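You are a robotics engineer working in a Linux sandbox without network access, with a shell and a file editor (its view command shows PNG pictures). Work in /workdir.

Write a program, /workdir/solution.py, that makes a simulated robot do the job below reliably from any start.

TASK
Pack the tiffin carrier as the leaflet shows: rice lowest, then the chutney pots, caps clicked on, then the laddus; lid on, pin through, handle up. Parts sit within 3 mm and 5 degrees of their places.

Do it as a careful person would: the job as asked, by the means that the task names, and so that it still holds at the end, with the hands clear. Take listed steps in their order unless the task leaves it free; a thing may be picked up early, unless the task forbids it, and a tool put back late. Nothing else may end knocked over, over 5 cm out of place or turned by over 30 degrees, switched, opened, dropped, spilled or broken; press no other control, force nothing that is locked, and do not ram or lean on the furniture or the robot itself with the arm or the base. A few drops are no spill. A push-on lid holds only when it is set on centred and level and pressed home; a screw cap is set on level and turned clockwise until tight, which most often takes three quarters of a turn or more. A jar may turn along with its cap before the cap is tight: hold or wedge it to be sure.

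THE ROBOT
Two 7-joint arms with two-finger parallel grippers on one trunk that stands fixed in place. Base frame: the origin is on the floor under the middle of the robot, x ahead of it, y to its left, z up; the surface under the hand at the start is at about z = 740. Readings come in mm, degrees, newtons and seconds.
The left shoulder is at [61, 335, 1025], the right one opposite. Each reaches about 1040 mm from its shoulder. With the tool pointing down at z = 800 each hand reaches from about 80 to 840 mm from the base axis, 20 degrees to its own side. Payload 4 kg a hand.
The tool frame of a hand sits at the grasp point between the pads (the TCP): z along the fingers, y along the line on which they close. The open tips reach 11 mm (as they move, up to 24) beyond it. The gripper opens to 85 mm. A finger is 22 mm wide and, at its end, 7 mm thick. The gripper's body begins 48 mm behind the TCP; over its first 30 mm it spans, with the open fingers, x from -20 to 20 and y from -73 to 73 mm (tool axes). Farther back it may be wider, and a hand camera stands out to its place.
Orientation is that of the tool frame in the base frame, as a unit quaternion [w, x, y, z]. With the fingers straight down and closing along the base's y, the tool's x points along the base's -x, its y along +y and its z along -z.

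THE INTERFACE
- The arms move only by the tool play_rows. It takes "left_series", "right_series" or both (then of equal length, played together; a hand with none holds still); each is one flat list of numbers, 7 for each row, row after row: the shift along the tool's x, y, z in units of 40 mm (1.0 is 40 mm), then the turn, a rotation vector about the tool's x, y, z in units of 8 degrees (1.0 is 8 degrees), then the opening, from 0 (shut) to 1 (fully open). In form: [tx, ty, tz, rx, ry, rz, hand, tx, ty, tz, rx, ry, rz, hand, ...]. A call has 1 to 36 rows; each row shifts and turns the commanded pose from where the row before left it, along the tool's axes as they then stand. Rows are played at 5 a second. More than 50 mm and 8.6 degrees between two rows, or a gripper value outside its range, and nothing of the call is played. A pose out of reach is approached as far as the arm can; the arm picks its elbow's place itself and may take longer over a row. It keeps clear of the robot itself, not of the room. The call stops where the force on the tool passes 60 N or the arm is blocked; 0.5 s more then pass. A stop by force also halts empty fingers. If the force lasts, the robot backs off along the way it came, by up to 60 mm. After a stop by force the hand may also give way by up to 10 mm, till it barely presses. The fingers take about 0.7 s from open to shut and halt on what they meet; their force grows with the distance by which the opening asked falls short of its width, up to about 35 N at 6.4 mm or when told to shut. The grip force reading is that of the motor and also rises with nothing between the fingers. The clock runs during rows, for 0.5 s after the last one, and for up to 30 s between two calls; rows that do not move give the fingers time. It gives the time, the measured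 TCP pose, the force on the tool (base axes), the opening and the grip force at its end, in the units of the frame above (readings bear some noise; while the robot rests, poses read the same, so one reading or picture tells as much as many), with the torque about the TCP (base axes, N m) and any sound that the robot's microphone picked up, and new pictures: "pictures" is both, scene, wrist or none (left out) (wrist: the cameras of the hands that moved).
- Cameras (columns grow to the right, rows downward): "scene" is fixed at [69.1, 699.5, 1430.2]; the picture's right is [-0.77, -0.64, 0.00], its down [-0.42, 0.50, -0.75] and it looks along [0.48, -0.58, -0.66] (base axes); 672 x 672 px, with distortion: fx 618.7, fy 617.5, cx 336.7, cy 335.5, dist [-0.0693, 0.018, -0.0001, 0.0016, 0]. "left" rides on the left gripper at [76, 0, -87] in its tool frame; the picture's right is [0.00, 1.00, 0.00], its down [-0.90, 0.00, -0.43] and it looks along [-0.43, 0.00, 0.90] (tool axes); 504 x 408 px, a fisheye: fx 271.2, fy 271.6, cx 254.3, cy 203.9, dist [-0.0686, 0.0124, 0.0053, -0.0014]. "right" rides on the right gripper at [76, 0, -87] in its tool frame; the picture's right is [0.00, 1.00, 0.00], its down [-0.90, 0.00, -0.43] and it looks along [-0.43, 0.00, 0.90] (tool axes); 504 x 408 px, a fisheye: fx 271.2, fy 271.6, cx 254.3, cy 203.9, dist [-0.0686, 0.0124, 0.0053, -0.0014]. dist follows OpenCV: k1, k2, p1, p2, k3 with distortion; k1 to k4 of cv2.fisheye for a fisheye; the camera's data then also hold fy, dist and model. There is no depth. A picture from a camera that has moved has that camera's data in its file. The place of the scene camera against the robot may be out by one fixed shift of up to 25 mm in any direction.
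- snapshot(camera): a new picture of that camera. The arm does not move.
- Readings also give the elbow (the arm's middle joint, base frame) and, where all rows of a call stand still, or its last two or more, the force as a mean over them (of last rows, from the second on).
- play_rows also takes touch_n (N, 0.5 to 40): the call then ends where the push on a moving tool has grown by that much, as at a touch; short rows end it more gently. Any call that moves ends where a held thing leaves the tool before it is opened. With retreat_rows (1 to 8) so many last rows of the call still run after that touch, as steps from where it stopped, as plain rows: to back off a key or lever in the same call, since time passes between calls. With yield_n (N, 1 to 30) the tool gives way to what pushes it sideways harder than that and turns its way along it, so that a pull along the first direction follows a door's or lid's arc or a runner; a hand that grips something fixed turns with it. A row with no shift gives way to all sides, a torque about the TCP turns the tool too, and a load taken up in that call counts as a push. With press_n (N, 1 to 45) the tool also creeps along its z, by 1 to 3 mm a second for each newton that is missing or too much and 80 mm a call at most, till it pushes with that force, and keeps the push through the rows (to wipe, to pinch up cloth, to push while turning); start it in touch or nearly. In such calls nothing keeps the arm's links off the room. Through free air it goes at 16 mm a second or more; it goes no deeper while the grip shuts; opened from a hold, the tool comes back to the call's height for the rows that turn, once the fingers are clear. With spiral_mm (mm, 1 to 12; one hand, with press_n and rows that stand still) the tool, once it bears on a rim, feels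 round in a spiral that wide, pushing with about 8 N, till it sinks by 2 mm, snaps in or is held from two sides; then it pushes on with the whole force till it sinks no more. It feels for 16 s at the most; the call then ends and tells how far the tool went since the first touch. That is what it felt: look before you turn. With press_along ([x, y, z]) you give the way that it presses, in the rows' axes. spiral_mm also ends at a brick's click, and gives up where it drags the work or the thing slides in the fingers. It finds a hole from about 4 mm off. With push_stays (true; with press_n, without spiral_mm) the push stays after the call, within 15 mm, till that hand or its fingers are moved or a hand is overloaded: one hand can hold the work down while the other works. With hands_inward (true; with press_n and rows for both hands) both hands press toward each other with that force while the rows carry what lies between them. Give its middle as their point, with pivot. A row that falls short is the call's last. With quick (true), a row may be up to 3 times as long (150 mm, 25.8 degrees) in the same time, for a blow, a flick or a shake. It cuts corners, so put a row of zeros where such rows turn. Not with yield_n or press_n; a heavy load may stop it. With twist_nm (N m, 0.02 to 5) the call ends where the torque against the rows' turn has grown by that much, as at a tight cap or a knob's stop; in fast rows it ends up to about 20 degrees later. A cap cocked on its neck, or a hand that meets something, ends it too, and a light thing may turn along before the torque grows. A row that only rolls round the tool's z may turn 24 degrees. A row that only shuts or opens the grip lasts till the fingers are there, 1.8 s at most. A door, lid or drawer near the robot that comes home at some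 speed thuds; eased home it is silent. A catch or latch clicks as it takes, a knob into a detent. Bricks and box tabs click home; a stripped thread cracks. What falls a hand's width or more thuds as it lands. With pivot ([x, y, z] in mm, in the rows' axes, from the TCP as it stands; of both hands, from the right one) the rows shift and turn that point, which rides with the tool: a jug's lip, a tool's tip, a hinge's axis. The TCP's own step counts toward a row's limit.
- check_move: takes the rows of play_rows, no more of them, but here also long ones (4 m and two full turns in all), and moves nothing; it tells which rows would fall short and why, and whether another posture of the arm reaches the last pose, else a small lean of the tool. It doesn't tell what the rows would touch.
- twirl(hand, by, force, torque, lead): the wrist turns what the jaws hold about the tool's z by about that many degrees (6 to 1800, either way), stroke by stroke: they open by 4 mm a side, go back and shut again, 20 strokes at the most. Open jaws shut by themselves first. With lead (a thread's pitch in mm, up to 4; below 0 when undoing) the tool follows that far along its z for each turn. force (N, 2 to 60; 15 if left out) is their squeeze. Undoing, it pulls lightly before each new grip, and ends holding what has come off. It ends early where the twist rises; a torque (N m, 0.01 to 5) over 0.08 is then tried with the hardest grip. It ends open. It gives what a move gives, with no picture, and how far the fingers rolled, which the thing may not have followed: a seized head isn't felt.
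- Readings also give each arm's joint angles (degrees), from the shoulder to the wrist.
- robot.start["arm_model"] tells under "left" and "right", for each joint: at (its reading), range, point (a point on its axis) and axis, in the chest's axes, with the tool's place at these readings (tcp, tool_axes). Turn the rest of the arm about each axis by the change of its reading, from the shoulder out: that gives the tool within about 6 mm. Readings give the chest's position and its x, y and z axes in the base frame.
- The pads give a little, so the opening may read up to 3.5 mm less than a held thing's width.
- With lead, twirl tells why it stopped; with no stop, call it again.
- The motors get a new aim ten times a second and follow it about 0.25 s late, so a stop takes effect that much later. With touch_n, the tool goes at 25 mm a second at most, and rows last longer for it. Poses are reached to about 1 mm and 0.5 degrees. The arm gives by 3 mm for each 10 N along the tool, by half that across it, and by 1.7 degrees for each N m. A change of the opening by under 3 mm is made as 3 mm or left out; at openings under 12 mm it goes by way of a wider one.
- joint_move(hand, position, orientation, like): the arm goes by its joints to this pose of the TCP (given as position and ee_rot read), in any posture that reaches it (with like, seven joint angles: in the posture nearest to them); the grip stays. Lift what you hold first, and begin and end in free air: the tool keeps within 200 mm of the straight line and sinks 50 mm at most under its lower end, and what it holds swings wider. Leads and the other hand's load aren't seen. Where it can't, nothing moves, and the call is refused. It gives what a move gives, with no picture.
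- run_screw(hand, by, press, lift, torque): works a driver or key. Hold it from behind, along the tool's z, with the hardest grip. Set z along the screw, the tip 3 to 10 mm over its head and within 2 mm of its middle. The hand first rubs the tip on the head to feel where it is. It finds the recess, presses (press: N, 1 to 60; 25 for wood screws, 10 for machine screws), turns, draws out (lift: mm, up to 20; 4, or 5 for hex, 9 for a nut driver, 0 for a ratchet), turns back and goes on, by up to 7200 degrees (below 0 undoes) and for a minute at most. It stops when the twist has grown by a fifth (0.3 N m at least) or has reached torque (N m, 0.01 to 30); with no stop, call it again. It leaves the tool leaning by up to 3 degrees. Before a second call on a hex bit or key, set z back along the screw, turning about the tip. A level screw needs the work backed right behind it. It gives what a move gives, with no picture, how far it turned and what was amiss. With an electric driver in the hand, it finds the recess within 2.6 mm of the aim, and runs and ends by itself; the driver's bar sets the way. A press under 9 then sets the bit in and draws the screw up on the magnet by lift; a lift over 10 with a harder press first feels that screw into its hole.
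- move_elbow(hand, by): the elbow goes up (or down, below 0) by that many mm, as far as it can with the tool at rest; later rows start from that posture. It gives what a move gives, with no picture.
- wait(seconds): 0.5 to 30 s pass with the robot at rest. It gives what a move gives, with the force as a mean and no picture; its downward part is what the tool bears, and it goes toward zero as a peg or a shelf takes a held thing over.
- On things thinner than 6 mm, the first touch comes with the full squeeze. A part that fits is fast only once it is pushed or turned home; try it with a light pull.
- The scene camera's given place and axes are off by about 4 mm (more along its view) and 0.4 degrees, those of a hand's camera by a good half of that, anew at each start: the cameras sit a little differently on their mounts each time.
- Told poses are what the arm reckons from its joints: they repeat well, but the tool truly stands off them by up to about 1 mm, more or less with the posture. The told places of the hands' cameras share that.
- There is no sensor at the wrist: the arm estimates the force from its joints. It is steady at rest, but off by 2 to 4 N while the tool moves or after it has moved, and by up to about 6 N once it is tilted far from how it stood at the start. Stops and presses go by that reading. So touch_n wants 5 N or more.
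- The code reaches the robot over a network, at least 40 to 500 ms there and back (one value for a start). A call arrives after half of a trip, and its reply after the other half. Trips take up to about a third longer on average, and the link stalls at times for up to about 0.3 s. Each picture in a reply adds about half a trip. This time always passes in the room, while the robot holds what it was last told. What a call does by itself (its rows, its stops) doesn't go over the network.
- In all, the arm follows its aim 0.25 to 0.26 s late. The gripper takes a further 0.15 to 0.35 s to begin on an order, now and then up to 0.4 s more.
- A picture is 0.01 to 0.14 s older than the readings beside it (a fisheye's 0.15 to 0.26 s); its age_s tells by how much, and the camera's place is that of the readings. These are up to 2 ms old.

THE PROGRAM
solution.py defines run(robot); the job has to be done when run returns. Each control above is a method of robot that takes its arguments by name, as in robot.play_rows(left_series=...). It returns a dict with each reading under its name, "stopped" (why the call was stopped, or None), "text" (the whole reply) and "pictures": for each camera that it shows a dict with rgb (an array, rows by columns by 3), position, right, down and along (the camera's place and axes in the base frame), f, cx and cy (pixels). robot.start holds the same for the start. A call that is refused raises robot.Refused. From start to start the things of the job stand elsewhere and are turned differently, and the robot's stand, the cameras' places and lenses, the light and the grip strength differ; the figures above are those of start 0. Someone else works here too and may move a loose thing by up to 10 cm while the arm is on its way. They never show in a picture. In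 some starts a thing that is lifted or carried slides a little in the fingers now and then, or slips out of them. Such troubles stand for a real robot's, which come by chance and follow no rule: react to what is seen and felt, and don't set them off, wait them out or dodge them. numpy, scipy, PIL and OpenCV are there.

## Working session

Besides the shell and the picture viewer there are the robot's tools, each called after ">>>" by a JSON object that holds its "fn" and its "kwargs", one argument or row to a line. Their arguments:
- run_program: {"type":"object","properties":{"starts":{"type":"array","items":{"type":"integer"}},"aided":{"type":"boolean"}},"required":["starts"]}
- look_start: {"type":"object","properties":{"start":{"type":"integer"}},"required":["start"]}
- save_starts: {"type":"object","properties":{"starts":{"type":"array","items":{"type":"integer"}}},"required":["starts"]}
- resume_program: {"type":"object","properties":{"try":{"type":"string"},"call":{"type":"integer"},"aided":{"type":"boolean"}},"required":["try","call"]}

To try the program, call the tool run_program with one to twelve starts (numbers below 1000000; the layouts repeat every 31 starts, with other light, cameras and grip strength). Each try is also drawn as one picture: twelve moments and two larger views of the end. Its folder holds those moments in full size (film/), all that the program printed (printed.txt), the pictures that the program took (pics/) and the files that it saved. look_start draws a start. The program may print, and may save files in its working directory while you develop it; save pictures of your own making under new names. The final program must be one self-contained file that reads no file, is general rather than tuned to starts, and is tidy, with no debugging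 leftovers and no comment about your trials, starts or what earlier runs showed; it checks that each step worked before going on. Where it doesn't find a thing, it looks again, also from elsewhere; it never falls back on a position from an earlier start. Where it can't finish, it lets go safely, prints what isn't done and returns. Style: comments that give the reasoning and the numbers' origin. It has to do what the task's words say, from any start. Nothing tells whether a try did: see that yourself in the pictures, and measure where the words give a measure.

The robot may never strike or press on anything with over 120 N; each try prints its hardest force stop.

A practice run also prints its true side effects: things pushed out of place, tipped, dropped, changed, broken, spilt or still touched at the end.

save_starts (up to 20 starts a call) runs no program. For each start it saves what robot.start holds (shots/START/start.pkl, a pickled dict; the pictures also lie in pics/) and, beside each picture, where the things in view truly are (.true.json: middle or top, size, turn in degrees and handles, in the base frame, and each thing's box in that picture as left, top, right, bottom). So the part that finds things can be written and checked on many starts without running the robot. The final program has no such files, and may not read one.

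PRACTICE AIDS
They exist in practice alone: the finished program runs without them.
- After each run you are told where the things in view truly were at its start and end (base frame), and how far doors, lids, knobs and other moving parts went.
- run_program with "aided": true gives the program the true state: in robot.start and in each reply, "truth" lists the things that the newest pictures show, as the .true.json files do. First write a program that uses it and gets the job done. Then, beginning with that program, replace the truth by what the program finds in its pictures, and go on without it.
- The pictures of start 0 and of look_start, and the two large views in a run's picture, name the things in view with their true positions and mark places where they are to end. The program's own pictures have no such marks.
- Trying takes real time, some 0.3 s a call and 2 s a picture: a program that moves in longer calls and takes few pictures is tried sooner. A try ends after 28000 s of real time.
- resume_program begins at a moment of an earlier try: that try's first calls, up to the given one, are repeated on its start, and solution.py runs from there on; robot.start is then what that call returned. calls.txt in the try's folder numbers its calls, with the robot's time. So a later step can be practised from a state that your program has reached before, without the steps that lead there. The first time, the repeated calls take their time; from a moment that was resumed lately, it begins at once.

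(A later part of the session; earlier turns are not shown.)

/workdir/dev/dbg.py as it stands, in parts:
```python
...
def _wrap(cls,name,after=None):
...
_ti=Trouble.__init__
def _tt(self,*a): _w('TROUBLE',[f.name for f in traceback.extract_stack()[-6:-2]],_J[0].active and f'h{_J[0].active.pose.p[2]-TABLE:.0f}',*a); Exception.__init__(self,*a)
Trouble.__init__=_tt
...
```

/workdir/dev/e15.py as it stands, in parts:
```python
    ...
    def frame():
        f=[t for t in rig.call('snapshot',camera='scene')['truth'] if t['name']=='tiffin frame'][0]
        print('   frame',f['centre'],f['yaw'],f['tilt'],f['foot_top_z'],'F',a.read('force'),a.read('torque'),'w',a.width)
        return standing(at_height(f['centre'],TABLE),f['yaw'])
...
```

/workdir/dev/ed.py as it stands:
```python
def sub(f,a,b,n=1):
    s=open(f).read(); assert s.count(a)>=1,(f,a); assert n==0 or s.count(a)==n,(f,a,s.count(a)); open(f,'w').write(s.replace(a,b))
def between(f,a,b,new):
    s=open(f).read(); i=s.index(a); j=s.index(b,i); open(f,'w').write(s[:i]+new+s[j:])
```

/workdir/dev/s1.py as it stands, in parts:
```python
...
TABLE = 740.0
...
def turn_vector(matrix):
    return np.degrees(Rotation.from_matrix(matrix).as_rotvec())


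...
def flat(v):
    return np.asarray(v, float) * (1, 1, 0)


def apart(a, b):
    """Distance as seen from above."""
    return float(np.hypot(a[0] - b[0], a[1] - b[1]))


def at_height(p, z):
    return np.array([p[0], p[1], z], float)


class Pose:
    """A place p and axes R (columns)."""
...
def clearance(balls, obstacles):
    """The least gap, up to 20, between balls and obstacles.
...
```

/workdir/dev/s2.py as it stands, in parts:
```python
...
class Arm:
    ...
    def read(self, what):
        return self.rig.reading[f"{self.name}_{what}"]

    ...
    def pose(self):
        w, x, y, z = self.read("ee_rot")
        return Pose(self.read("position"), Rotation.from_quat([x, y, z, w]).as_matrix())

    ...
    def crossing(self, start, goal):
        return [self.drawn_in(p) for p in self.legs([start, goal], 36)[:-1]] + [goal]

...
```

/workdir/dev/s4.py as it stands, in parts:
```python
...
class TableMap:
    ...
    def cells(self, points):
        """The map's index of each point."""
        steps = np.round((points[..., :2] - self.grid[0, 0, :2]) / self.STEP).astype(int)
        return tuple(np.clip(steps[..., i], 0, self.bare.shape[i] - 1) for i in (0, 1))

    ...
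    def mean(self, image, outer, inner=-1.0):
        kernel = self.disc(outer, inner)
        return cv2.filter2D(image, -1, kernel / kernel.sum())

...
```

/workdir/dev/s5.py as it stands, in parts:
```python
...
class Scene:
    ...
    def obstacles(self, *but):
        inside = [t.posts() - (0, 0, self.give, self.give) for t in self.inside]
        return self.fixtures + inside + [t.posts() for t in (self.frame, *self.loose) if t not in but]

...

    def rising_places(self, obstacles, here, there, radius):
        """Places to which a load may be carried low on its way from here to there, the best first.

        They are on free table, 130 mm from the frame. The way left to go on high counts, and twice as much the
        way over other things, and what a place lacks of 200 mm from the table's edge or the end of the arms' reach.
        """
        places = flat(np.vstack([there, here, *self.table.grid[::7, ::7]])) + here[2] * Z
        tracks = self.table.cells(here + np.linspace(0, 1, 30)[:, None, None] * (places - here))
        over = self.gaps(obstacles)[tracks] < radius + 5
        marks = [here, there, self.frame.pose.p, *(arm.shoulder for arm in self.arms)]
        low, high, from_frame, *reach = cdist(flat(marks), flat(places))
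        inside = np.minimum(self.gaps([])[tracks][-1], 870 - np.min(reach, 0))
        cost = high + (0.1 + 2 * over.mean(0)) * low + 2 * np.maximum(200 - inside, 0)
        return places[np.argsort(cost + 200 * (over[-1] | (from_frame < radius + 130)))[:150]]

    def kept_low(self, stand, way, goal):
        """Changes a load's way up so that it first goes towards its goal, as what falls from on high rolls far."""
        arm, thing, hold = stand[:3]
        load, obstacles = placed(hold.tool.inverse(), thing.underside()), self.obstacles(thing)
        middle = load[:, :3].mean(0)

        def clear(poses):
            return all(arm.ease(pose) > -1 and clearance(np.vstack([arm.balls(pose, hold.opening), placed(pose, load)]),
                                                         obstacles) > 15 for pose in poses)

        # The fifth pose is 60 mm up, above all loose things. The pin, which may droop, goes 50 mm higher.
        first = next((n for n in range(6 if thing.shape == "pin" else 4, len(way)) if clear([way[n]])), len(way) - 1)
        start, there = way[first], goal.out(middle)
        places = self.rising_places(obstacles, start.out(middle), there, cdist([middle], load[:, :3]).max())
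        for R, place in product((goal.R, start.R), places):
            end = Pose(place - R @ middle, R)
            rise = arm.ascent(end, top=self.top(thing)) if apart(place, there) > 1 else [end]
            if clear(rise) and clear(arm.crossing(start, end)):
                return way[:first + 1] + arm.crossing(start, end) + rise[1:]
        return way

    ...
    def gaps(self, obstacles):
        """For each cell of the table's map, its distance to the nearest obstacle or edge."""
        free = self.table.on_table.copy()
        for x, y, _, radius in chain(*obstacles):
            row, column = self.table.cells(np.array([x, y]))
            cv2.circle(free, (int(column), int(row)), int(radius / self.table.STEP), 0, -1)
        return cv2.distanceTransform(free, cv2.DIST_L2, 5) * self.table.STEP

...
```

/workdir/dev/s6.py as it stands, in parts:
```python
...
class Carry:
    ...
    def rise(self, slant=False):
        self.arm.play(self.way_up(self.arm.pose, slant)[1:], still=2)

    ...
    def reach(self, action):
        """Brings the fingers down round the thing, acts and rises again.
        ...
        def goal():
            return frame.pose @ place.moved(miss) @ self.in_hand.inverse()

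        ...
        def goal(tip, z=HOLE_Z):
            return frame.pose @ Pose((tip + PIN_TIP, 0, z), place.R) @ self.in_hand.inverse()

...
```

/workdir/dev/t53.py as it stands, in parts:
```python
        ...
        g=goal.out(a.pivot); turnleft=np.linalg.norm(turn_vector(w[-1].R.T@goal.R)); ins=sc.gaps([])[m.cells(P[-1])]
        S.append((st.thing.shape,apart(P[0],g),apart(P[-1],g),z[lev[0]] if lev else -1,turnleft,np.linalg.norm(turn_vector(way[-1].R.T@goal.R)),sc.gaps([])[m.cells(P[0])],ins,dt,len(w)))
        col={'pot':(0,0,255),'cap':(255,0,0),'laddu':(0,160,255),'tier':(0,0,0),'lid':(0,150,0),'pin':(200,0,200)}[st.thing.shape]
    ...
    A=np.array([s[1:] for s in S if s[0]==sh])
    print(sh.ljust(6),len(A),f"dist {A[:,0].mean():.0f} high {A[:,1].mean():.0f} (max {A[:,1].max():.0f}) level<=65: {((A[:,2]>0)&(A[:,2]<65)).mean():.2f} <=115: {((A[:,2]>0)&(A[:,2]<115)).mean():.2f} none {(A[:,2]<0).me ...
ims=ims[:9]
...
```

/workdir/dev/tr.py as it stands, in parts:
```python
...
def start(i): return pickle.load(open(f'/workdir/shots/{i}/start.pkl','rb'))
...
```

View /workdir/v/m.png

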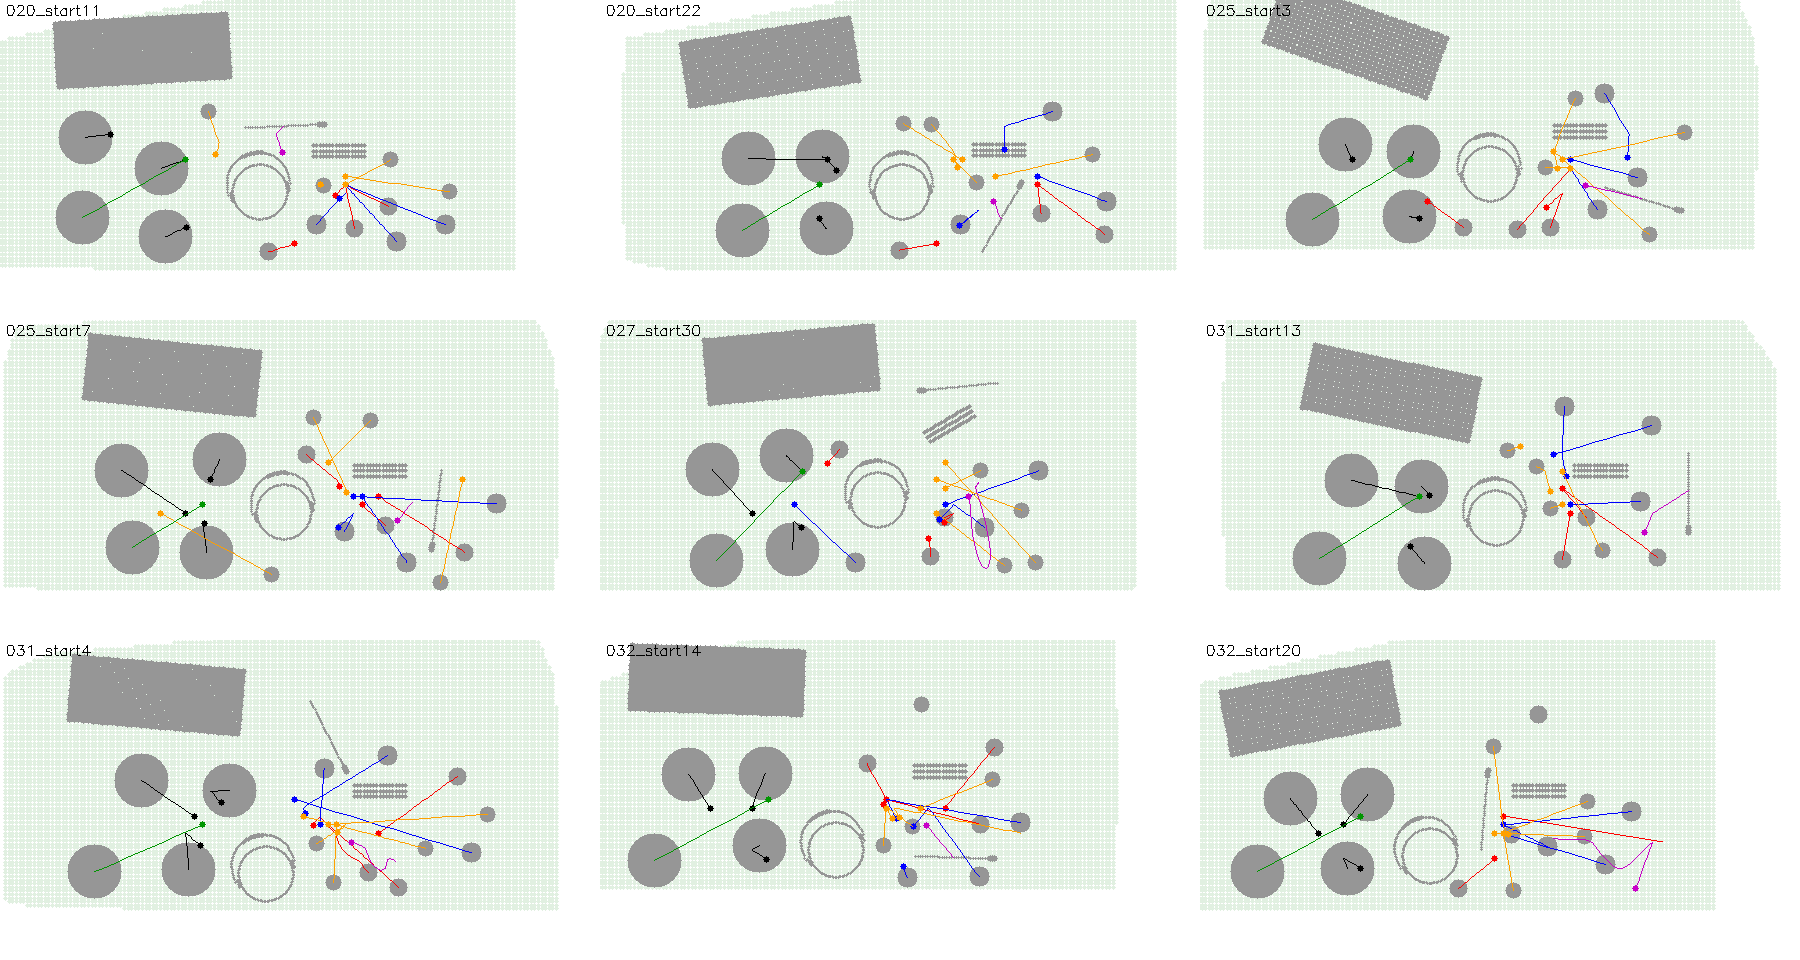

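```bash
cd /workdir/dev; cat > p37.py <<'E'
from ed import *
between('s5.py','    def rising_places(self','    def kept_low(self','''    def rising_places(self, obstacles, here, there, radius):
        """Pairs of a cost and a place to which a load may be carried low on its way from here to there.

        The way left to go on high counts, and twice as much the way over other things, and what a place lacks
        of 200 mm from the table's edge or the end of the arms' reach. It should be free, and 130 mm off the frame.
        """
        places = flat(np.vstack([there, here, *self.table.grid[::7, ::7]])) + here[2] * Z
        tracks = self.table.cells(here + np.linspace(0, 1, 30)[:, None, None] * (places - here))
        over = self.gaps(obstacles)[tracks] < radius + 5
        marks = [here, there, self.frame.pose.p, *(arm.shoulder for arm in self.arms)]
        low, high, from_frame, *reach = cdist(flat(marks), flat(places))
        inside = np.minimum(self.gaps([])[tracks][-1], 870 - np.min(reach, 0))
        cost = high + (0.1 + 2 * over.mean(0)) * low + 2 * np.maximum(200 - inside, 0)
        return zip(cost + 200 * (over[-1] | (from_frame < radius + 130)), places)

''')
sub('s5.py','''        for R, place in product((goal.R, start.R), places):
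            end = Pose(place - R @ middle, R)
''','''        turns = (0, goal.R), (np.linalg.norm(turn_vector(start.R.T @ goal.R)), start.R)  # a degree left counts as a mm
        for (_, place), (_, R) in sorted(product(places, turns), key=lambda pair: pair[0][0] + pair[1][0])[:300]:
            end = Pose(place - R @ middle, R)
''')
E
python3 p37.py && bash mk2.sh s1.py s2.py s3.py s4.py s5.py s6.py && python3 lint.py; (python3 t53.py 1 3 > o1.txt; cp ../v/m.png ../v/m1.png) & sleep 3; python3 t53.py 0 3; wait; cat o1.txt
```

```text
undefined set()
unused {'_'}
self attrs set()
lines 2454 long []
tier   33 dist 281 high 229 (max 402) level<=65: 0.97 <=115: 1.00 none 0.00 turn left 11 of 83 depth 221->200 (min 81) time 0.11 max 1.3 rows 26
pot    33 dist 275 high 199 (max 371) level<=65: 0.91 <=115: 0.97 none 0.00 turn left 20 of 88 depth 149->198 (min 66) time 0.20 max 2.4 rows 29
cap    33 dist 357 high 204 (max 379) level<=65: 1.00 <=115: 1.00 none 0.00 turn left 13 of 96 depth 163->206 (min 60) time 0.08 max 0.7 rows 32
laddu  44 dist 300 high 183 (max 343) level<=65: 0.91 <=115: 0.93 none 0.00 turn left 4 of 95 depth 199->233 (min 159) time 0.17 max 3.5 rows 29
lid    11 dist 430 high 203 (max 210) level<=65: 1.00 <=115: 1.00 none 0.00 turn left 0 of 20 depth 89->239 (min 213) time 0.04 max 0.1 rows 23
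pin    11 dist 331 high 262 (max 380) level<=65: 0.00 <=115: 0.91 none 0.00 turn left 38 of 82 depth 206->208 (min 147) time 0.11 max 0.5 rows 26
tier   27 dist 303 high 233 (max 424) level<=65: 1.00 <=115: 1.00 none 0.00 turn left 12 of 82 depth 226->203 (min 84) time 0.19 max 3.3 rows 25
pot    27 dist 269 high 204 (max 329) level<=65: 0.89 <=115: 0.93 none 0.00 turn left 7 of 65 depth 161->227 (min 153) time 0.10 max 0.8 rows 26
cap    27 dist 287 high 209 (max 419) level<=65: 0.93 <=115: 1.00 none 0.00 turn left 25 of 122 depth 141->200 (min 27) time 0.17 max 1.2 rows 35
laddu  36 dist 276 high 189 (max 299) level<=65: 0.89 <=115: 0.92 none 0.03 turn left 33 of 88 depth 175->225 (min 39) time 0.21 max 1.3 rows 25
lid    9 dist 452 high 204 (max 208) level<=65: 1.00 <=115: 1.00 none 0.00 turn left 0 of 58 depth 104->232 (min 213) time 0.05 max 0.1 rows 27
pin    9 dist 344 high 291 (max 404) level<=65: 0.00 <=115: 1.00 none 0.00 turn left 45 of 106 depth 165->196 (min 132) time 0.14 max 0.6 rows 27
```

View /workdir/v/m1.png

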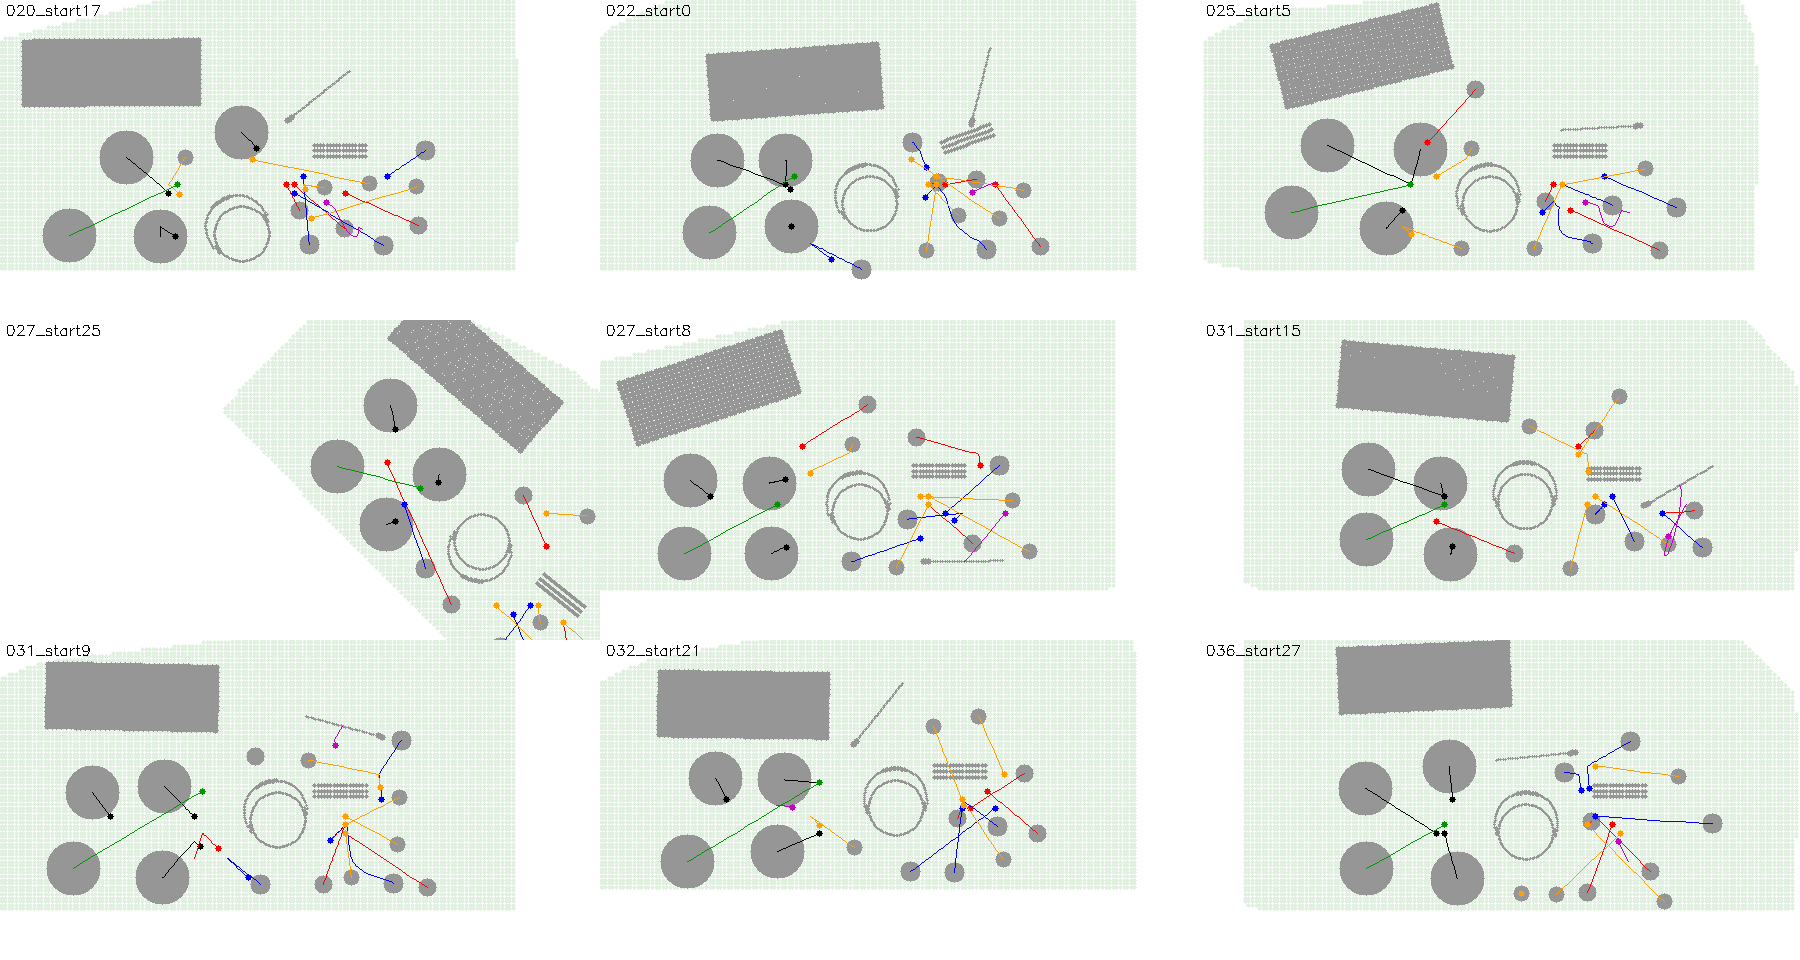

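```bash
cd /workdir/dev; cat > p38.py <<'E'
from ed import *
sub('s5.py','''        The way left to go on high counts, and twice as much the way over other things, and what a place lacks
        of 200 mm from the table's edge or the end of the arms' reach. It should be free, and 130 mm off the frame.
''','''        The way left to go on high counts; more so the way over other things, and what a place lacks of 200 mm
        from the table's edge or the end of the arms' reach. It should be free, and 130 mm off the frame.
''')
sub('s5.py','(0.1 + 2 * over.mean(0))','(0.1 + 4 * over.mean(0))')
sub('s5.py','if clear(rise) and clear(arm.crossing(start, end)):','if apart(rise[-1].p, end.p) < 40 and clear(rise) and clear(arm.crossing(start, end)):')
E
python3 p38.py && bash mk2.sh s1.py s2.py s3.py s4.py s5.py s6.py && python3 lint.py
python3 - <<'E'
s=open('/workdir/dev/t53.py').read()
s=s.replace("ins,dt,len(w)))","ins,dt,len(w),np.mean([clearance(np.array([(*at_height(p,TABLE),st.thing.kind.radius)]),sc.obstacles(st.thing))<0 for p in P[4:]])))")
s=s.replace('rows {A[:,8].mean():.0f}")','rows {A[:,8].mean():.0f} over {A[:,9].mean():.3f}")')
open('/workdir/dev/t53.py','w').write(s)
E
(python3 t53.py 1 3 > o1.txt; cp ../v/m.png ../v/m1.png) & sleep 3; python3 t53.py 2 3; wait; cat o1.txt
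```

```text
undefined set()
unused {'_'}
self attrs set()
lines 2454 long []
tier   30 dist 290 high 228 (max 414) level<=65: 0.97 <=115: 1.00 none 0.00 turn left 0 of 93 depth 219->199 (min 84) time 0.07 max 0.2 rows 28 over 0.000
pot    30 dist 277 high 206 (max 396) level<=65: 1.00 <=115: 1.00 none 0.00 turn left 11 of 93 depth 135->203 (min 60) time 0.09 max 0.4 rows 30 over 0.001
cap    30 dist 303 high 218 (max 377) level<=65: 0.93 <=115: 0.93 none 0.00 turn left 25 of 98 depth 152->212 (min 126) time 0.10 max 0.5 rows 32 over 0.000
laddu  40 dist 279 high 214 (max 409) level<=65: 0.85 <=115: 0.90 none 0.05 turn left 23 of 88 depth 194->238 (min 44) time 0.20 max 1.4 rows 25 over 0.002
lid    10 dist 435 high 203 (max 208) level<=65: 1.00 <=115: 1.00 none 0.00 turn left 0 of 30 depth 87->243 (min 207) time 0.06 max 0.1 rows 26 over 0.000
pin    10 dist 405 high 265 (max 375) level<=65: 0.00 <=115: 1.00 none 0.00 turn left 29 of 128 depth 175->187 (min 144) time 0.08 max 0.3 rows 31 over 0.000
tier   27 dist 303 high 234 (max 424) level<=65: 1.00 <=115: 1.00 none 0.00 turn left 12 of 82 depth 226->202 (min 69) time 0.19 max 3.4 rows 25 over 0.000
pot    27 dist 269 high 208 (max 329) level<=65: 0.89 <=115: 0.93 none 0.00 turn left 12 of 65 depth 161->220 (min 74) time 0.11 max 0.7 rows 25 over 0.006
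cap    27 dist 287 high 215 (max 419) level<=65: 0.93 <=115: 1.00 none 0.00 turn left 35 of 122 depth 141->197 (min 33) time 0.16 max 1.0 rows 34 over 0.009
laddu  36 dist 276 high 197 (max 345) level<=65: 0.89 <=115: 0.92 none 0.03 turn left 37 of 88 depth 175->226 (min 39) time 0.19 max 1.0 rows 24 over 0.004
lid    9 dist 452 high 205 (max 213) level<=65: 1.00 <=115: 1.00 none 0.00 turn left 0 of 58 depth 104->225 (min 207) time 0.05 max 0.1 rows 27 over 0.000
pin    9 dist 344 high 296 (max 419) level<=65: 0.00 <=115: 1.00 none 0.00 turn left 62 of 106 depth 165->210 (min 168) time 0.12 max 0.5 rows 24 over 0.000
```

```bash
cd /workdir/dev; cat >> dbg.py <<'E'
_wrap(Scene,'kept_low',lambda s,a,r:f"rows {len(r)} low z{min(p.p[2] for p in r[4:] or r)-a[1][0].p[2]:.0f} end {r[-1].p} {'PLAIN' if r is a[1] else ''}")
E
sed -i "s/_J\[0\].active and f'h{_J\[0\].active.pose.p\[2\]-TABLE:.0f}'/_J[0].active and f'h{_J[0].active.pose.p[2]-TABLE:.0f} at{_J[0].active.pose.p[:2]}'/" dbg.py; grep -n "def _tt" dbg.py; df -h /workdir | tail -1; bash mk2.sh s1.py s2.py s3.py s4.py s5.py s6.py dbg.py
```

```text
99:def _tt(self,*a): _w('TROUBLE',[f.name for f in traceback.extract_stack()[-6:-2]],_J[0].active and f'h{_J[0].active.pose.p[2]-TABLE:.0f} at{_J[0].active.pose.p[:2]}',*a); Exception.__init__(self,*a)
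/dev/vda        252G   22G   60G  27% /
```

>>> {"fn": "run_program", "kwargs": {
  "starts": [1833,1738,1801,421,1897,460],
  "aided": true
}}

```text
start 1833: the program ran to its end; ended at 2248 s after 902 calls; force stops 0; side effects: none; picture: runs/065_start1833/film.png
truly, at the start (base frame, mm): tiffin frame middle [470.0, 34.0, 843.0], turned -100.0 degrees; rice tier middle [477.0, 229.0, 767.0], turned -76.0 degrees; tiffin tier middle [673.0, 128.0, 767.0], turned 12.0 degrees; tiffin tier middle [698.0, 347.0, 767.0], turned -68.0 degrees; chutney pot middle [469.0, -220.0, 755.0], turned -3.0 degrees; chutney pot middle [709.0, -442.0, 755.0], turned -41.0 degrees; chutney pot middle [432.0, -295.0, 755.0], turned -49.0 degrees; laddu middle [445.0, -134.0, 759.0], turned 54.0 degrees; laddu middle [541.0, -92.0, 759.0], turned -83.0 degrees; laddu middle [529.0, -364.0, 759.0], turned 43.0 degrees; laddu middle [614.0, -518.0, 759.0], turned -5.0 degrees; tiffin lid middle [470.0, 464.0, 755.0], turned -51.0 degrees; locking pin middle [807.0, -122.0, 746.0], turned -153.0 degrees; blue pot cap middle [729.0, -110.0, 745.0], turned 44.0 degrees; blue pot cap middle [519.0, -477.0, 745.0], turned 29.0 degrees; blue pot cap middle [762.0, -270.0, 745.0], turned -118.0 degrees
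truly, at the end (base frame, mm): tiffin frame middle [465.0, 34.0, 843.0], turned -69.0 degrees; tiffin tier middle [464.0, 34.0, 870.0], turned -61.0 degrees; tiffin lid middle [464.0, 34.0, 908.0], turned -66.0 degrees; locking pin middle [464.0, 34.0, 927.0], turned -69.0 degrees
truly, parts that move: tiffin handle turns from -100 (shut) to 0 (open) degrees: -100 at the start, -100 to 0.4 on the way, 0.4 at the end
the right arm was stopped in row 21 (right hand): the held thing left the tool
the right arm was stopped in row 12 (right hand): the held thing left the tool
the left arm was stopped in row 21 (left hand): the held thing left the tool
ric1.4 tie0.0 gre2.1 red1.2 whi1.7 cap1.1 cap0.4 cap1.6 tie0.0 lad0.9 lad0.5 lad0.9 lad1.8 lid0.0 pin1.0 real 1769s

start 1738: the program ran to its end; ended at 1264 s after 485 calls; force stops 0; side effects: none; picture: runs/065_start1738/film.png
truly, at the start (base frame, mm): tiffin frame middle [600.0, -42.0, 843.0], turned -93.0 degrees; rice tier middle [452.0, 154.0, 767.0], turned 19.0 degrees; tiffin tier middle [636.0, 127.0, 767.0], turned -94.0 degrees; tiffin tier middle [641.0, 325.0, 767.0], turned -85.0 degrees; chutney pot middle [446.0, -320.0, 755.0], turned 159.0 degrees; chutney pot middle [464.0, -100.0, 755.0], turned -61.0 degrees; chutney pot middle [765.0, -339.0, 755.0], turned -122.0 degrees; laddu middle [511.0, -242.0, 759.0], turned 55.0 degrees; laddu middle [723.0, -107.0, 759.0], turned 5.0 degrees; laddu middle [550.0, -442.0, 759.0], turned 45.0 degrees; laddu middle [493.0, -508.0, 759.0], turned -96.0 degrees; tiffin lid middle [457.0, 351.0, 755.0], turned -72.0 degrees; locking pin middle [794.0, -95.0, 746.0], turned 82.0 degrees; blue pot cap middle [846.0, -43.0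, 745.0], turned 117.0 degrees; blue pot cap middle [609.0, -267.0, 745.0], turned 4.0 degrees; blue pot cap middle [446.0, -432.0, 745.0], turned 179.0 degrees
truly, at the end (base frame, mm): tiffin frame middle [580.0, -15.0, 843.0], turned -56.0 degrees; rice tier middle [576.0, -17.0, 798.0], turned -82.0 degrees; tiffin tier middle [636.0, 127.0, 767.0], turned -94.0 degrees; tiffin tier middle [641.0, 325.0, 767.0], turned -85.0 degrees; chutney pot middle [446.0, -320.0, 755.0], turned 159.0 degrees; chutney pot middle [464.0, -100.0, 755.0], turned -61.0 degrees; chutney pot middle [765.0, -339.0, 755.0], turned -122.0 degrees; laddu middle [511.0, -242.0, 759.0], turned 55.0 degrees; laddu middle [723.0, -107.0, 759.0], turned 5.0 degrees; laddu middle [550.0, -442.0, 759.0], turned 45.0 degrees; laddu middle [493.0, -508.0, 759.0], turned -96.0 degrees; tiffin lid middle [457.0, 351.0, 755.0], turned -72.0 degrees; locking pin middle [794.0, -95.0, 746.0], turned 82.0 degrees; blue pot cap middle [846.0, -43.0, 745.0], turned 117.0 degrees; blue pot cap middle [609.0, -267.0, 745.0], turned 4.0 degrees; blue pot cap middle [446.0, -432.0, 745.0], turned 179.0 degrees
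the rice tier has slid in the fingers
the rice tier has slid in the fingers
the rice tier has slid in the fingers
the right arm was stopped in row 6 (right hand): the held thing left the tool
the frame is not to be seen
the frame is not to be seen
the frame is not to be seen
the frame is not to be seen
the frame is not to be seen
the frame is not to be seen
the frame is not to be seen
Not done: rice tier, tier, green pot, red pot, white pot, cap, cap, cap, tier, laddu, laddu, laddu, laddu, lid, pin, handle
 real 1026s

start 1801: the program ran to its end; ended at 2106 s after 829 calls; force stops 0; side effects: none; picture: runs/065_start1801/film.png
truly, at the start (base frame, mm): tiffin frame middle [649.0, -23.0, 843.0], turned 157.0 degrees; rice tier middle [509.0, 176.0, 767.0], turned -89.0 degrees; tiffin tier middle [672.0, 165.0, 767.0], turned -89.0 degrees; tiffin tier middle [688.0, 336.0, 767.0], turned -100.0 degrees; chutney pot middle [480.0, 40.0, 755.0], turned -127.0 degrees; chutney pot middle [478.0, -95.0, 755.0], turned -27.0 degrees; chutney pot middle [481.0, -177.0, 755.0], turned 93.0 degrees; laddu middle [718.0, -511.0, 759.0], turned 173.0 degrees; laddu middle [632.0, -164.0, 759.0], turned 66.0 degrees; laddu middle [803.0, -239.0, 759.0], turned 86.0 degrees; laddu middle [463.0, -424.0, 759.0], turned -38.0 degrees; tiffin lid middle [500.0, 419.0, 755.0], turned -106.0 degrees; locking pin middle [551.0, -411.0, 746.0], turned -107.0 degrees; blue pot cap middle [816.0, -313.0, 745.0], turned -123.0 degrees; blue pot cap middle [526.0, -294.0, 745.0], turned -148.0 degrees; blue pot cap middle [607.0, -393.0, 745.0], turned -113.0 degrees
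truly, at the end (base frame, mm): tiffin frame middle [615.0, -25.0, 843.0], turned -83.0 degrees; rice tier middle [617.0, -24.0, 770.0], turned -174.0 degrees; tiffin tier middle [617.0, -24.0, 870.0], turned 19.0 degrees; tiffin tier middle [616.0, -25.0, 820.0], turned 8.0 degrees; tiffin lid middle [616.0, -25.0, 908.0], turned -135.0 degrees; locking pin middle [616.0, -25.0, 927.0], turned -83.0 degrees
the right arm was stopped in row 7 (right hand): the held thing left the tool
the right arm was stopped in row 8 (right hand): the held thing left the tool
the left arm was stopped in row 11 (left hand): the held thing left the tool
the right arm was stopped in row 14 (right hand): the held thing left the tool
ric0.0 tie3.2 gre0.9 red1.3 whi1.3 cap2.8 cap2.1 cap1.4 tie2.2 lad0.8 lad1.5 lad1.6 lad1.6 lid1.0 pin1.0 real 1735s

start 421: the program ran to its end; ended at 2088 s after 763 calls; force stops 0; side effects: none; picture: runs/065_start421/film.png
truly, at the start (base frame, mm): tiffin frame middle [610.0, -36.0, 843.0], turned 5.0 degrees; rice tier middle [480.0, 185.0, 767.0], turned -90.0 degrees; tiffin tier middle [660.0, 185.0, 767.0], turned -103.0 degrees; tiffin tier middle [665.0, 399.0, 767.0], turned -113.0 degrees; chutney pot middle [426.0, -142.0, 755.0], turned 172.0 degrees; chutney pot middle [460.0, 31.0, 755.0], turned 116.0 degrees; chutney pot middle [549.0, -255.0, 755.0], turned 45.0 degrees; laddu middle [734.0, 40.0, 759.0], turned -69.0 degrees; laddu middle [471.0, -279.0, 759.0], turned 147.0 degrees; laddu middle [535.0, -330.0, 759.0], turned 3.0 degrees; laddu middle [583.0, -175.0, 759.0], turned 146.0 degrees; tiffin lid middle [464.0, 413.0, 755.0], turned 59.0 degrees; locking pin middle [733.0, -251.0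, 751.0], turned -173.0 degrees; blue pot cap middle [466.0, -62.0, 745.0], turned 116.0 degrees; blue pot cap middle [812.0, -277.0, 745.0], turned -6.0 degrees; blue pot cap middle [466.0, -434.0, 745.0], turned 139.0 degrees
truly, at the end (base frame, mm): tiffin frame middle [614.0, -41.0, 843.0], turned -89.0 degrees; rice tier middle [616.0, -40.0, 771.0], turned -169.0 degrees; tiffin tier middle [660.0, 185.0, 767.0], turned -103.0 degrees; tiffin tier middle [615.0, -41.0, 821.0], turned 1.0 degrees; chutney pot middle [652.0, -40.0, 814.0], turned -34.0 degrees; chutney pot middle [596.0, -9.0, 814.0], turned 105.0 degrees; chutney pot middle [596.0, -74.0, 814.0], turned 21.0 degrees; laddu middle [734.0, 40.0, 759.0], turned -69.0 degrees; laddu middle [471.0, -279.0, 759.0], turned 147.0 degrees; laddu middle [535.0, -330.0, 759.0], turned 3.0 degrees; laddu middle [583.0, -175.0, 759.0], turned 146.0 degrees; tiffin lid middle [464.0, 413.0, 755.0], turned 59.0 degrees; locking pin middle [502.0, -534.0, 746.0], turned 60.0 degrees; blue pot cap middle [466.0, -62.0, 745.0], turned 116.0 degrees; blue pot cap middle [643.0, -69.0, 836.0], turned 118.0 degrees; blue pot cap middle [652.0, -40.0, 827.0], turned -27.0 degrees
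truly, parts that move: tiffin handle turns from -100 (shut) to 0 (open) degrees: -100 at the start, -100 to -100 on the way, -100 at the end
the right arm was stopped in row 5 (right hand): the held thing left the tool
the right arm was stopped in row 21 (right hand): the held thing left the tool
the cap can't be stood upright
the cap can't be stood upright
the cap can't be stood upright
the cap can't be stood upright
the cap can't be stood upright
the cap can't be stood upright
the cap can't be stood upright
the cap can't be stood upright
the cap can't be stood upright
the cap can't be stood upright
Not done: cap, cap, tier, laddu, laddu, laddu, laddu, lid, pin, handle
ric1.0 tie1.0 gre0.6 red1.1 whi1.1 cap1.5 real 1843s

start 1897: the program ran to its end; ended at 1891 s after 750 calls; force stops 0; side effects: none; picture: runs/065_start1897/film.png
truly, at the start (base frame, mm): tiffin frame middle [677.0, 53.0, 843.0], turned -26.0 degrees; rice tier middle [473.0, 264.0, 767.0], turned -85.0 degrees; tiffin tier middle [658.0, 260.0, 767.0], turned -95.0 degrees; tiffin tier middle [666.0, 467.0, 767.0], turned 124.0 degrees; chutney pot middle [436.0, 130.0, 755.0], turned -18.0 degrees; chutney pot middle [419.0, -170.0, 755.0], turned -143.0 degrees; chutney pot middle [602.0, -201.0, 755.0], turned -107.0 degrees; laddu middle [825.0, -80.0, 759.0], turned 94.0 degrees; laddu middle [515.0, 111.0, 759.0], turned -149.0 degrees; laddu middle [443.0, -10.0, 759.0], turned 136.0 degrees; laddu middle [657.0, -307.0, 759.0], turned 162.0 degrees; tiffin lid middle [463.0, 512.0, 755.0], turned 95.0 degrees; locking pin middle [763.0, -231.0, 746.0], turned 75.0 degrees; blue pot cap middle [431.0, -326.0, 745.0], turned 159.0 degrees; blue pot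 cap middle [538.0, -305.0, 745.0], turned 124.0 degrees; blue pot cap middle [632.0, -407.0, 745.0], turned -102.0 degrees
truly, at the end (base frame, mm): tiffin frame middle [617.0, -9.0, 843.0], turned -87.0 degrees; rice tier middle [617.0, -9.0, 770.0], turned -173.0 degrees; tiffin tier middle [618.0, -9.0, 870.0], turned 34.0 degrees; tiffin tier middle [618.0, -9.0, 820.0], turned -62.0 degrees; tiffin lid middle [618.0, -9.0, 908.0], turned 62.0 degrees; locking pin middle [618.0, -10.0, 927.0], turned -87.0 degrees
the frame is no longer where it was
the left arm was stopped in row 14 (left hand): the held thing left the tool
ric1.4 tie1.0 gre0.9 red0.3 whi1.4 cap0.9 cap0.7 cap0.3 tie0.0 lad1.0 lad0.4 lad1.3 lad0.4 lid1.0 pin1.4 real 1551s

start 460: the program ran to its end; ended at 1996 s after 804 calls; force stops 0; side effects: none; picture: runs/065_start460/film.png
truly, at the start (base frame, mm): tiffin frame middle [557.0, -83.0, 843.0], turned 127.0 degrees; rice tier middle [485.0, 143.0, 767.0], turned -87.0 degrees; tiffin tier middle [655.0, 136.0, 767.0], turned -87.0 degrees; tiffin tier middle [658.0, 345.0, 767.0], turned -67.0 degrees; chutney pot middle [710.0, -399.0, 755.0], turned 153.0 degrees; chutney pot middle [598.0, -577.0, 755.0], turned 111.0 degrees; chutney pot middle [406.0, -397.0, 755.0], turned -39.0 degrees; laddu middle [599.0, -251.0, 759.0], turned 43.0 degrees; laddu middle [756.0, -22.0, 759.0], turned 33.0 degrees; laddu middle [565.0, -389.0, 759.0], turned -89.0 degrees; laddu middle [452.0, -275.0, 759.0], turned 121.0 degrees; tiffin lid middle [467.0, 330.0, 755.0], turned -89.0 degrees; locking pin middle [850.0, -176.0, 746.0], turned 113.0 degrees; blue pot cap middle [403.0, -133.0, 745.0],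 turned -102.0 degrees; blue pot cap middle [524.0, -283.0, 745.0], turned 83.0 degrees; blue pot cap middle [509.0, -498.0, 745.0], turned 151.0 degrees
truly, at the end (base frame, mm): tiffin frame middle [555.0, -83.0, 843.0], turned -86.0 degrees; rice tier middle [555.0, -83.0, 770.0], turned -163.0 degrees; tiffin tier middle [556.0, -83.0, 820.0], turned -114.0 degrees; tiffin tier middle [556.0, -83.0, 870.0], turned 62.0 degrees; tiffin lid middle [555.0, -84.0, 908.0], turned -120.0 degrees; locking pin middle [554.0, -83.0, 927.0], turned -86.0 degrees
truly, parts that move: tiffin handle turns from -100 (shut) to 0 (open) degrees: -100 at the start, -100 to -0.1 on the way, -0.1 at the end
the red pot is no longer where it was
the right arm can't reach its goal
the right arm was stopped in row 7 (right hand): the held thing left the tool
the left arm was stopped in row 15 (left hand): the held thing left the tool
ric1.0 tie1.4 gre0.6 red1.6 whi0.8 cap1.9 cap1.6 cap0.7 tie2.0 lad1.3 lad1.3 lad1.7 lad0.8 lid1.0 pin1.0 real 1608s
```

```bash
cd /workdir/runs; for r in 1833 1738 1801 421 1897 460; do echo "== $r"; grep -B4 "TROUBLE.*left the tool" 065_start$r/dev.txt | grep -E "kept_low|TROUBLE| take" | cut -c1-150; grep -E "survey moved" 065_start$r/dev.txt | sed -n 2,6p | cut -c1-170; done
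```

```text
== 1833
#202   kept_low rows 43 low z60 end [ 588.6 -117.3 1020. ] 
#203 TROUBLE ['step', 'take', '_t', 'reach'] h96 at[ 515.3 -196.6] the right arm was stopped in row 21 (right hand): the held thing left the tool
#491   kept_low rows 20 low z60 end [ 571.4 -144.4 1020. ] 
#492 TROUBLE ['step', 'take', '_t', 'reach'] h104 at[ 571.3 -145. ] the right arm was stopped in row 12 (right hand): the held thing left the tool
#657   kept_low rows 38 low z60 end [ 554.5 -165.  1020. ] 
#658 TROUBLE ['step', 'take', '_t', 'reach'] h94 at[ 556.6 -151.4] the left arm was stopped in row 21 (left hand): the held thing left the tool
#236   survey moved [('white pot', array([ 566., -204.]))] missing [] odd 0
#527   survey moved [('laddu', array([ 575., -114.]))] missing [] odd 0
#691   survey moved [('laddu', array([ 558., -155.]))] missing [] odd 0
== 1738
#267 TROUBLE ['run', 'step', 'h', 'pack'] h104 at[532.7 -47.8] something is in the way of the rice tier
#268 TROUBLE ['step', 'h', 'pack', 'rise'] h191 at[533.7 -46.4] the right arm was stopped in row 6 (right hand): the held thing left the tool
#107   survey moved [('rice tier', array([ 610., -582.]))] missing [] odd 0
#184   survey moved [('rice tier', array([ 610., -583.]))] missing [] odd 0
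#242   survey moved [('rice tier', array([ 610., -583.]))] missing [] odd 0
== 1801
#81   kept_low rows 25 low z60 end [ 440.2  130.6 1028. ] 
#82 TROUBLE ['step', 'take', '_t', 'reach'] h119 at[489.5 106.6] the right arm was stopped in row 7 (right hand): the held thing left the tool
#529   kept_low rows 30 low z60 end [ 631.4 -223.6 1020. ] 
#531 TROUBLE ['h', 'pack', 'sight_frame', 'travel'] h279 at[ 568.3 -103.1] the right arm was stopped in row 8 (right hand): the held thing left the to
#585 takeLOW laddu 71 left [ 566.3 -116.5] lean20  t=1504 real=1318
#601 TROUBLE ['shift_low', 'h', 'leave', 'travel'] h40 at[ 459.5 -153.3] the left arm was stopped in row 11 (left hand): the held thing left the tool
#728   kept_low rows 22 low z60 end [ 601.1 -375.  1050. ] 
#729 TROUBLE ['step', 'take', '_t', 'reach'] h144 at[ 601.1 -374.1] the right arm was stopped in row 14 (right hand): the held thing left the tool
#115   survey moved [('rice tier', array([509., 165.]))] missing [] odd 0
#566   survey moved [('laddu', array([ 565., -119.]))] missing [] odd 0
#634   survey moved [('laddu', array([ 465., -133.]))] missing [] odd 0
#762   survey moved [('pin', array([ 600., -360.]))] missing [] odd 0
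== 421
#95 TROUBLE ['prepare', 'h', 'leave', 'travel'] h272 at[587.2  34.6] the right arm was stopped in row 5 (right hand): the held thing left the tool
#350   kept_low rows 20 low z60 end [ 751.6 -183.9 1020. ] 
#352 TROUBLE ['h', 'pack', 'sight_frame', 'travel'] h279 at[641.4 -85.7] the right arm was stopped in row 21 (right hand): the held thing left the too
#128   survey moved [] missing [] odd 0
#387   survey moved [] missing ['cap'] odd 5
#427   survey moved [] missing ['cap'] odd 5
#467   survey moved [] missing ['cap'] odd 5
#509   survey moved [] missing ['cap'] odd 5
== 1897
#175   kept_low rows 28 low z60 end [ 543.8  387.2 1020. ] 
#176 TROUBLE ['step', 'take', '_t', 'reach'] h115 at[563.5 442. ] the left arm was stopped in row 14 (left hand): the held thing left the tool
#105   survey moved [] missing [] odd 0
#211   survey moved [('tier', array([634., 437.]))] missing [] odd 0
== 460
#505   kept_low rows 34 low z60 end [ 689.9 -314.  1020. ] 
#506 TROUBLE ['step', 'take', '_t', 'reach'] h94 at[ 469.7 -274.3] the right arm was stopped in row 7 (right hand): the held thing left the tool
#676   kept_low rows 18 low z60 end [ 776.7  -61.5 1050. ] 
#677 TROUBLE ['set_aside', 'take', '_t', 'reach'] h260 at[792.2 -69.7] the left arm was stopped in row 15 (left hand): the held thing left the tool
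#181   survey moved [('red pot', array([ 658., -550.]))] missing [] odd 0
#315   survey moved [] missing [] odd 0
#539   survey moved [('laddu', array([ 463., -273.]))] missing [] odd 0
#710   survey moved [('pin', array([798., -91.]))] missing [] odd 0
```

```bash
cd /workdir/runs; grep -v "  fit " 065_start1738/dev.txt | cut -c1-170 | head -70
```

```text
#4 put_down  t=20
#4 survey  t=20
#51   survey moved [] missing [] odd 0
#51 take rice tier  right [452.1 153.3] lean0  t=176 real=158
#61   close w3.1 f37.8 off[ 0.   0.  -0.3]
#61   kept_low rows 42 low z60 end [ 416.6  119.8 1028. ] 
#63 pack rice tier t=212
#65   look load e[ 1.5 -0.6 -4.1] tilt1 w3.1 slid-10.0
#65 TROUBLE ['step', 'h', 'pack', 'sight_frame'] h288 at[ 611.  -118.7] the rice tier has slid in the fingers
#65 put_down  t=215
#65 leave rice tier t=215
#67   look load e[-1.4 -1.6 -3.2] tilt1 w3.1 slid-10.0
#71   look load e[-0.8 -1.5 -3.6] tilt1 w3.1 slid-10.0
#73   set_down [ 0.4  0.7 -5.4] 
#75 survey  t=246
#107   survey moved [('rice tier', array([ 610., -582.]))] missing [] odd 0
#107 take frame  right [600.  -43.4] lean0  t=327 real=304
#115   close w2.8 f38.4 off[-0.4  0.   1. ]
#116 leave frame t=347
#118   look load e[ 0.  -0.2  0.8]/-0.1d w2.8 slid0.0
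#120   look load e[-0.3 -0.8  0.5]/0.3d w2.8 slid0.0
#122   set_down [ 0.3 -0.3  0.5] 
#126   overview cam[ -0.9   1.6 391.3] yaw-90 lean20
#126 take rice tier  right [ 609.6 -582. ] lean0  t=366 real=345
#136   close w3.1 f38.0 off[ 0.   0.  -0.6]
#136   kept_low rows 35 low z60 end [ 587.7 -479.7 1028. ] 
#137 pack rice tier t=398
#140   look load e[ 0.6 -0.3 -4.5] tilt1 w3.1 slid-10.0
#140 TROUBLE ['step', 'h', 'pack', 'sight_frame'] h289 at[ 624.5 -115.2] the rice tier has slid in the fingers
#140 put_down  t=403
#140 leave rice tier t=403
#142   look load e[-1.3 -1.  -3.5] tilt1 w3.1 slid-10.0
#146   look load e[-0.9 -1.7 -4.3] tilt1 w3.1 slid-10.0
#148   set_down [ 0.5 -0.4 -5.3] 
#150 survey  t=434
#184   survey moved [('rice tier', array([ 610., -583.]))] missing [] odd 0
#184 take rice tier  right [ 610.1 -583.1] lean15  t=518 real=470
#195   close w3.6 f38.7 off[ 0.   0.  -0.1]
#195   kept_low rows 39 low z60 end [ 583.7 -460.  1028. ] 
#197 pack rice tier t=555
#200   look load e[ 1.3 -2.8 -3. ] tilt5 w3.6 slid-9.0
#200 TROUBLE ['step', 'h', 'pack', 'sight_frame'] h288 at[600.  -94.8] the rice tier has slid in the fingers
#200 put_down  t=561
#200 leave rice tier t=561
#202   look load e[-2.8  1.7 -2.6] tilt5 w3.6 slid-9.0
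#206   look load e[-3.   1.7 -3.1] tilt5 w3.6 slid-9.0
#208   set_down [ 0.4  0.6 -7.3] 
#210 survey  t=594
#242   survey moved [('rice tier', array([ 610., -583.]))] missing [] odd 0
#242 take rice tier  right [ 609.9 -583.4] lean15  t=679 real=593
#253   close w3.6 f37.5 off[0.  0.  0.5]
#253   kept_low rows 39 low z60 end [ 583.7 -459.7 1028. ] 
#255 pack rice tier t=715
#258   look load e[ 4.1 -6.9 17.9] tilt10 w3.6 slid0.0
#267 TROUBLE ['run', 'step', 'h', 'pack'] h104 at[532.7 -47.8] something is in the way of the rice tier
#268 TEXT ['stopped in row 6 (right hand): the held thing left the tool; the commanded pose is now the measured one']
#268 TROUBLE ['step', 'h', 'pack', 'rise'] h191 at[533.7 -46.4] the right arm was stopped in row 6 (right hand): the held thing left the tool
#268 put_down  t=744
#269 survey  t=746
#299 TROUBLE ['run', 'run', 'h', 'h'] h300 at[ 571.6 -410.8] the frame is not to be seen
#299 put_down  t=819
#299 survey  t=819
#331 TROUBLE ['run', 'run', 'h', 'h'] h300 at[ 536.3 -254.1] the frame is not to be seen
#331 put_down  t=892
#331 survey  t=892
#361 TROUBLE ['run', 'run', 'h', 'h'] h300 at[ 561.  -329.4] the frame is not to be seen
#361 put_down  t=964
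#361 survey  t=964
#391 TROUBLE ['run', 'run', 'h', 'h'] h300 at[ 571.2 -411.6] the frame is not to be seen
#391 put_down  t=1036
```

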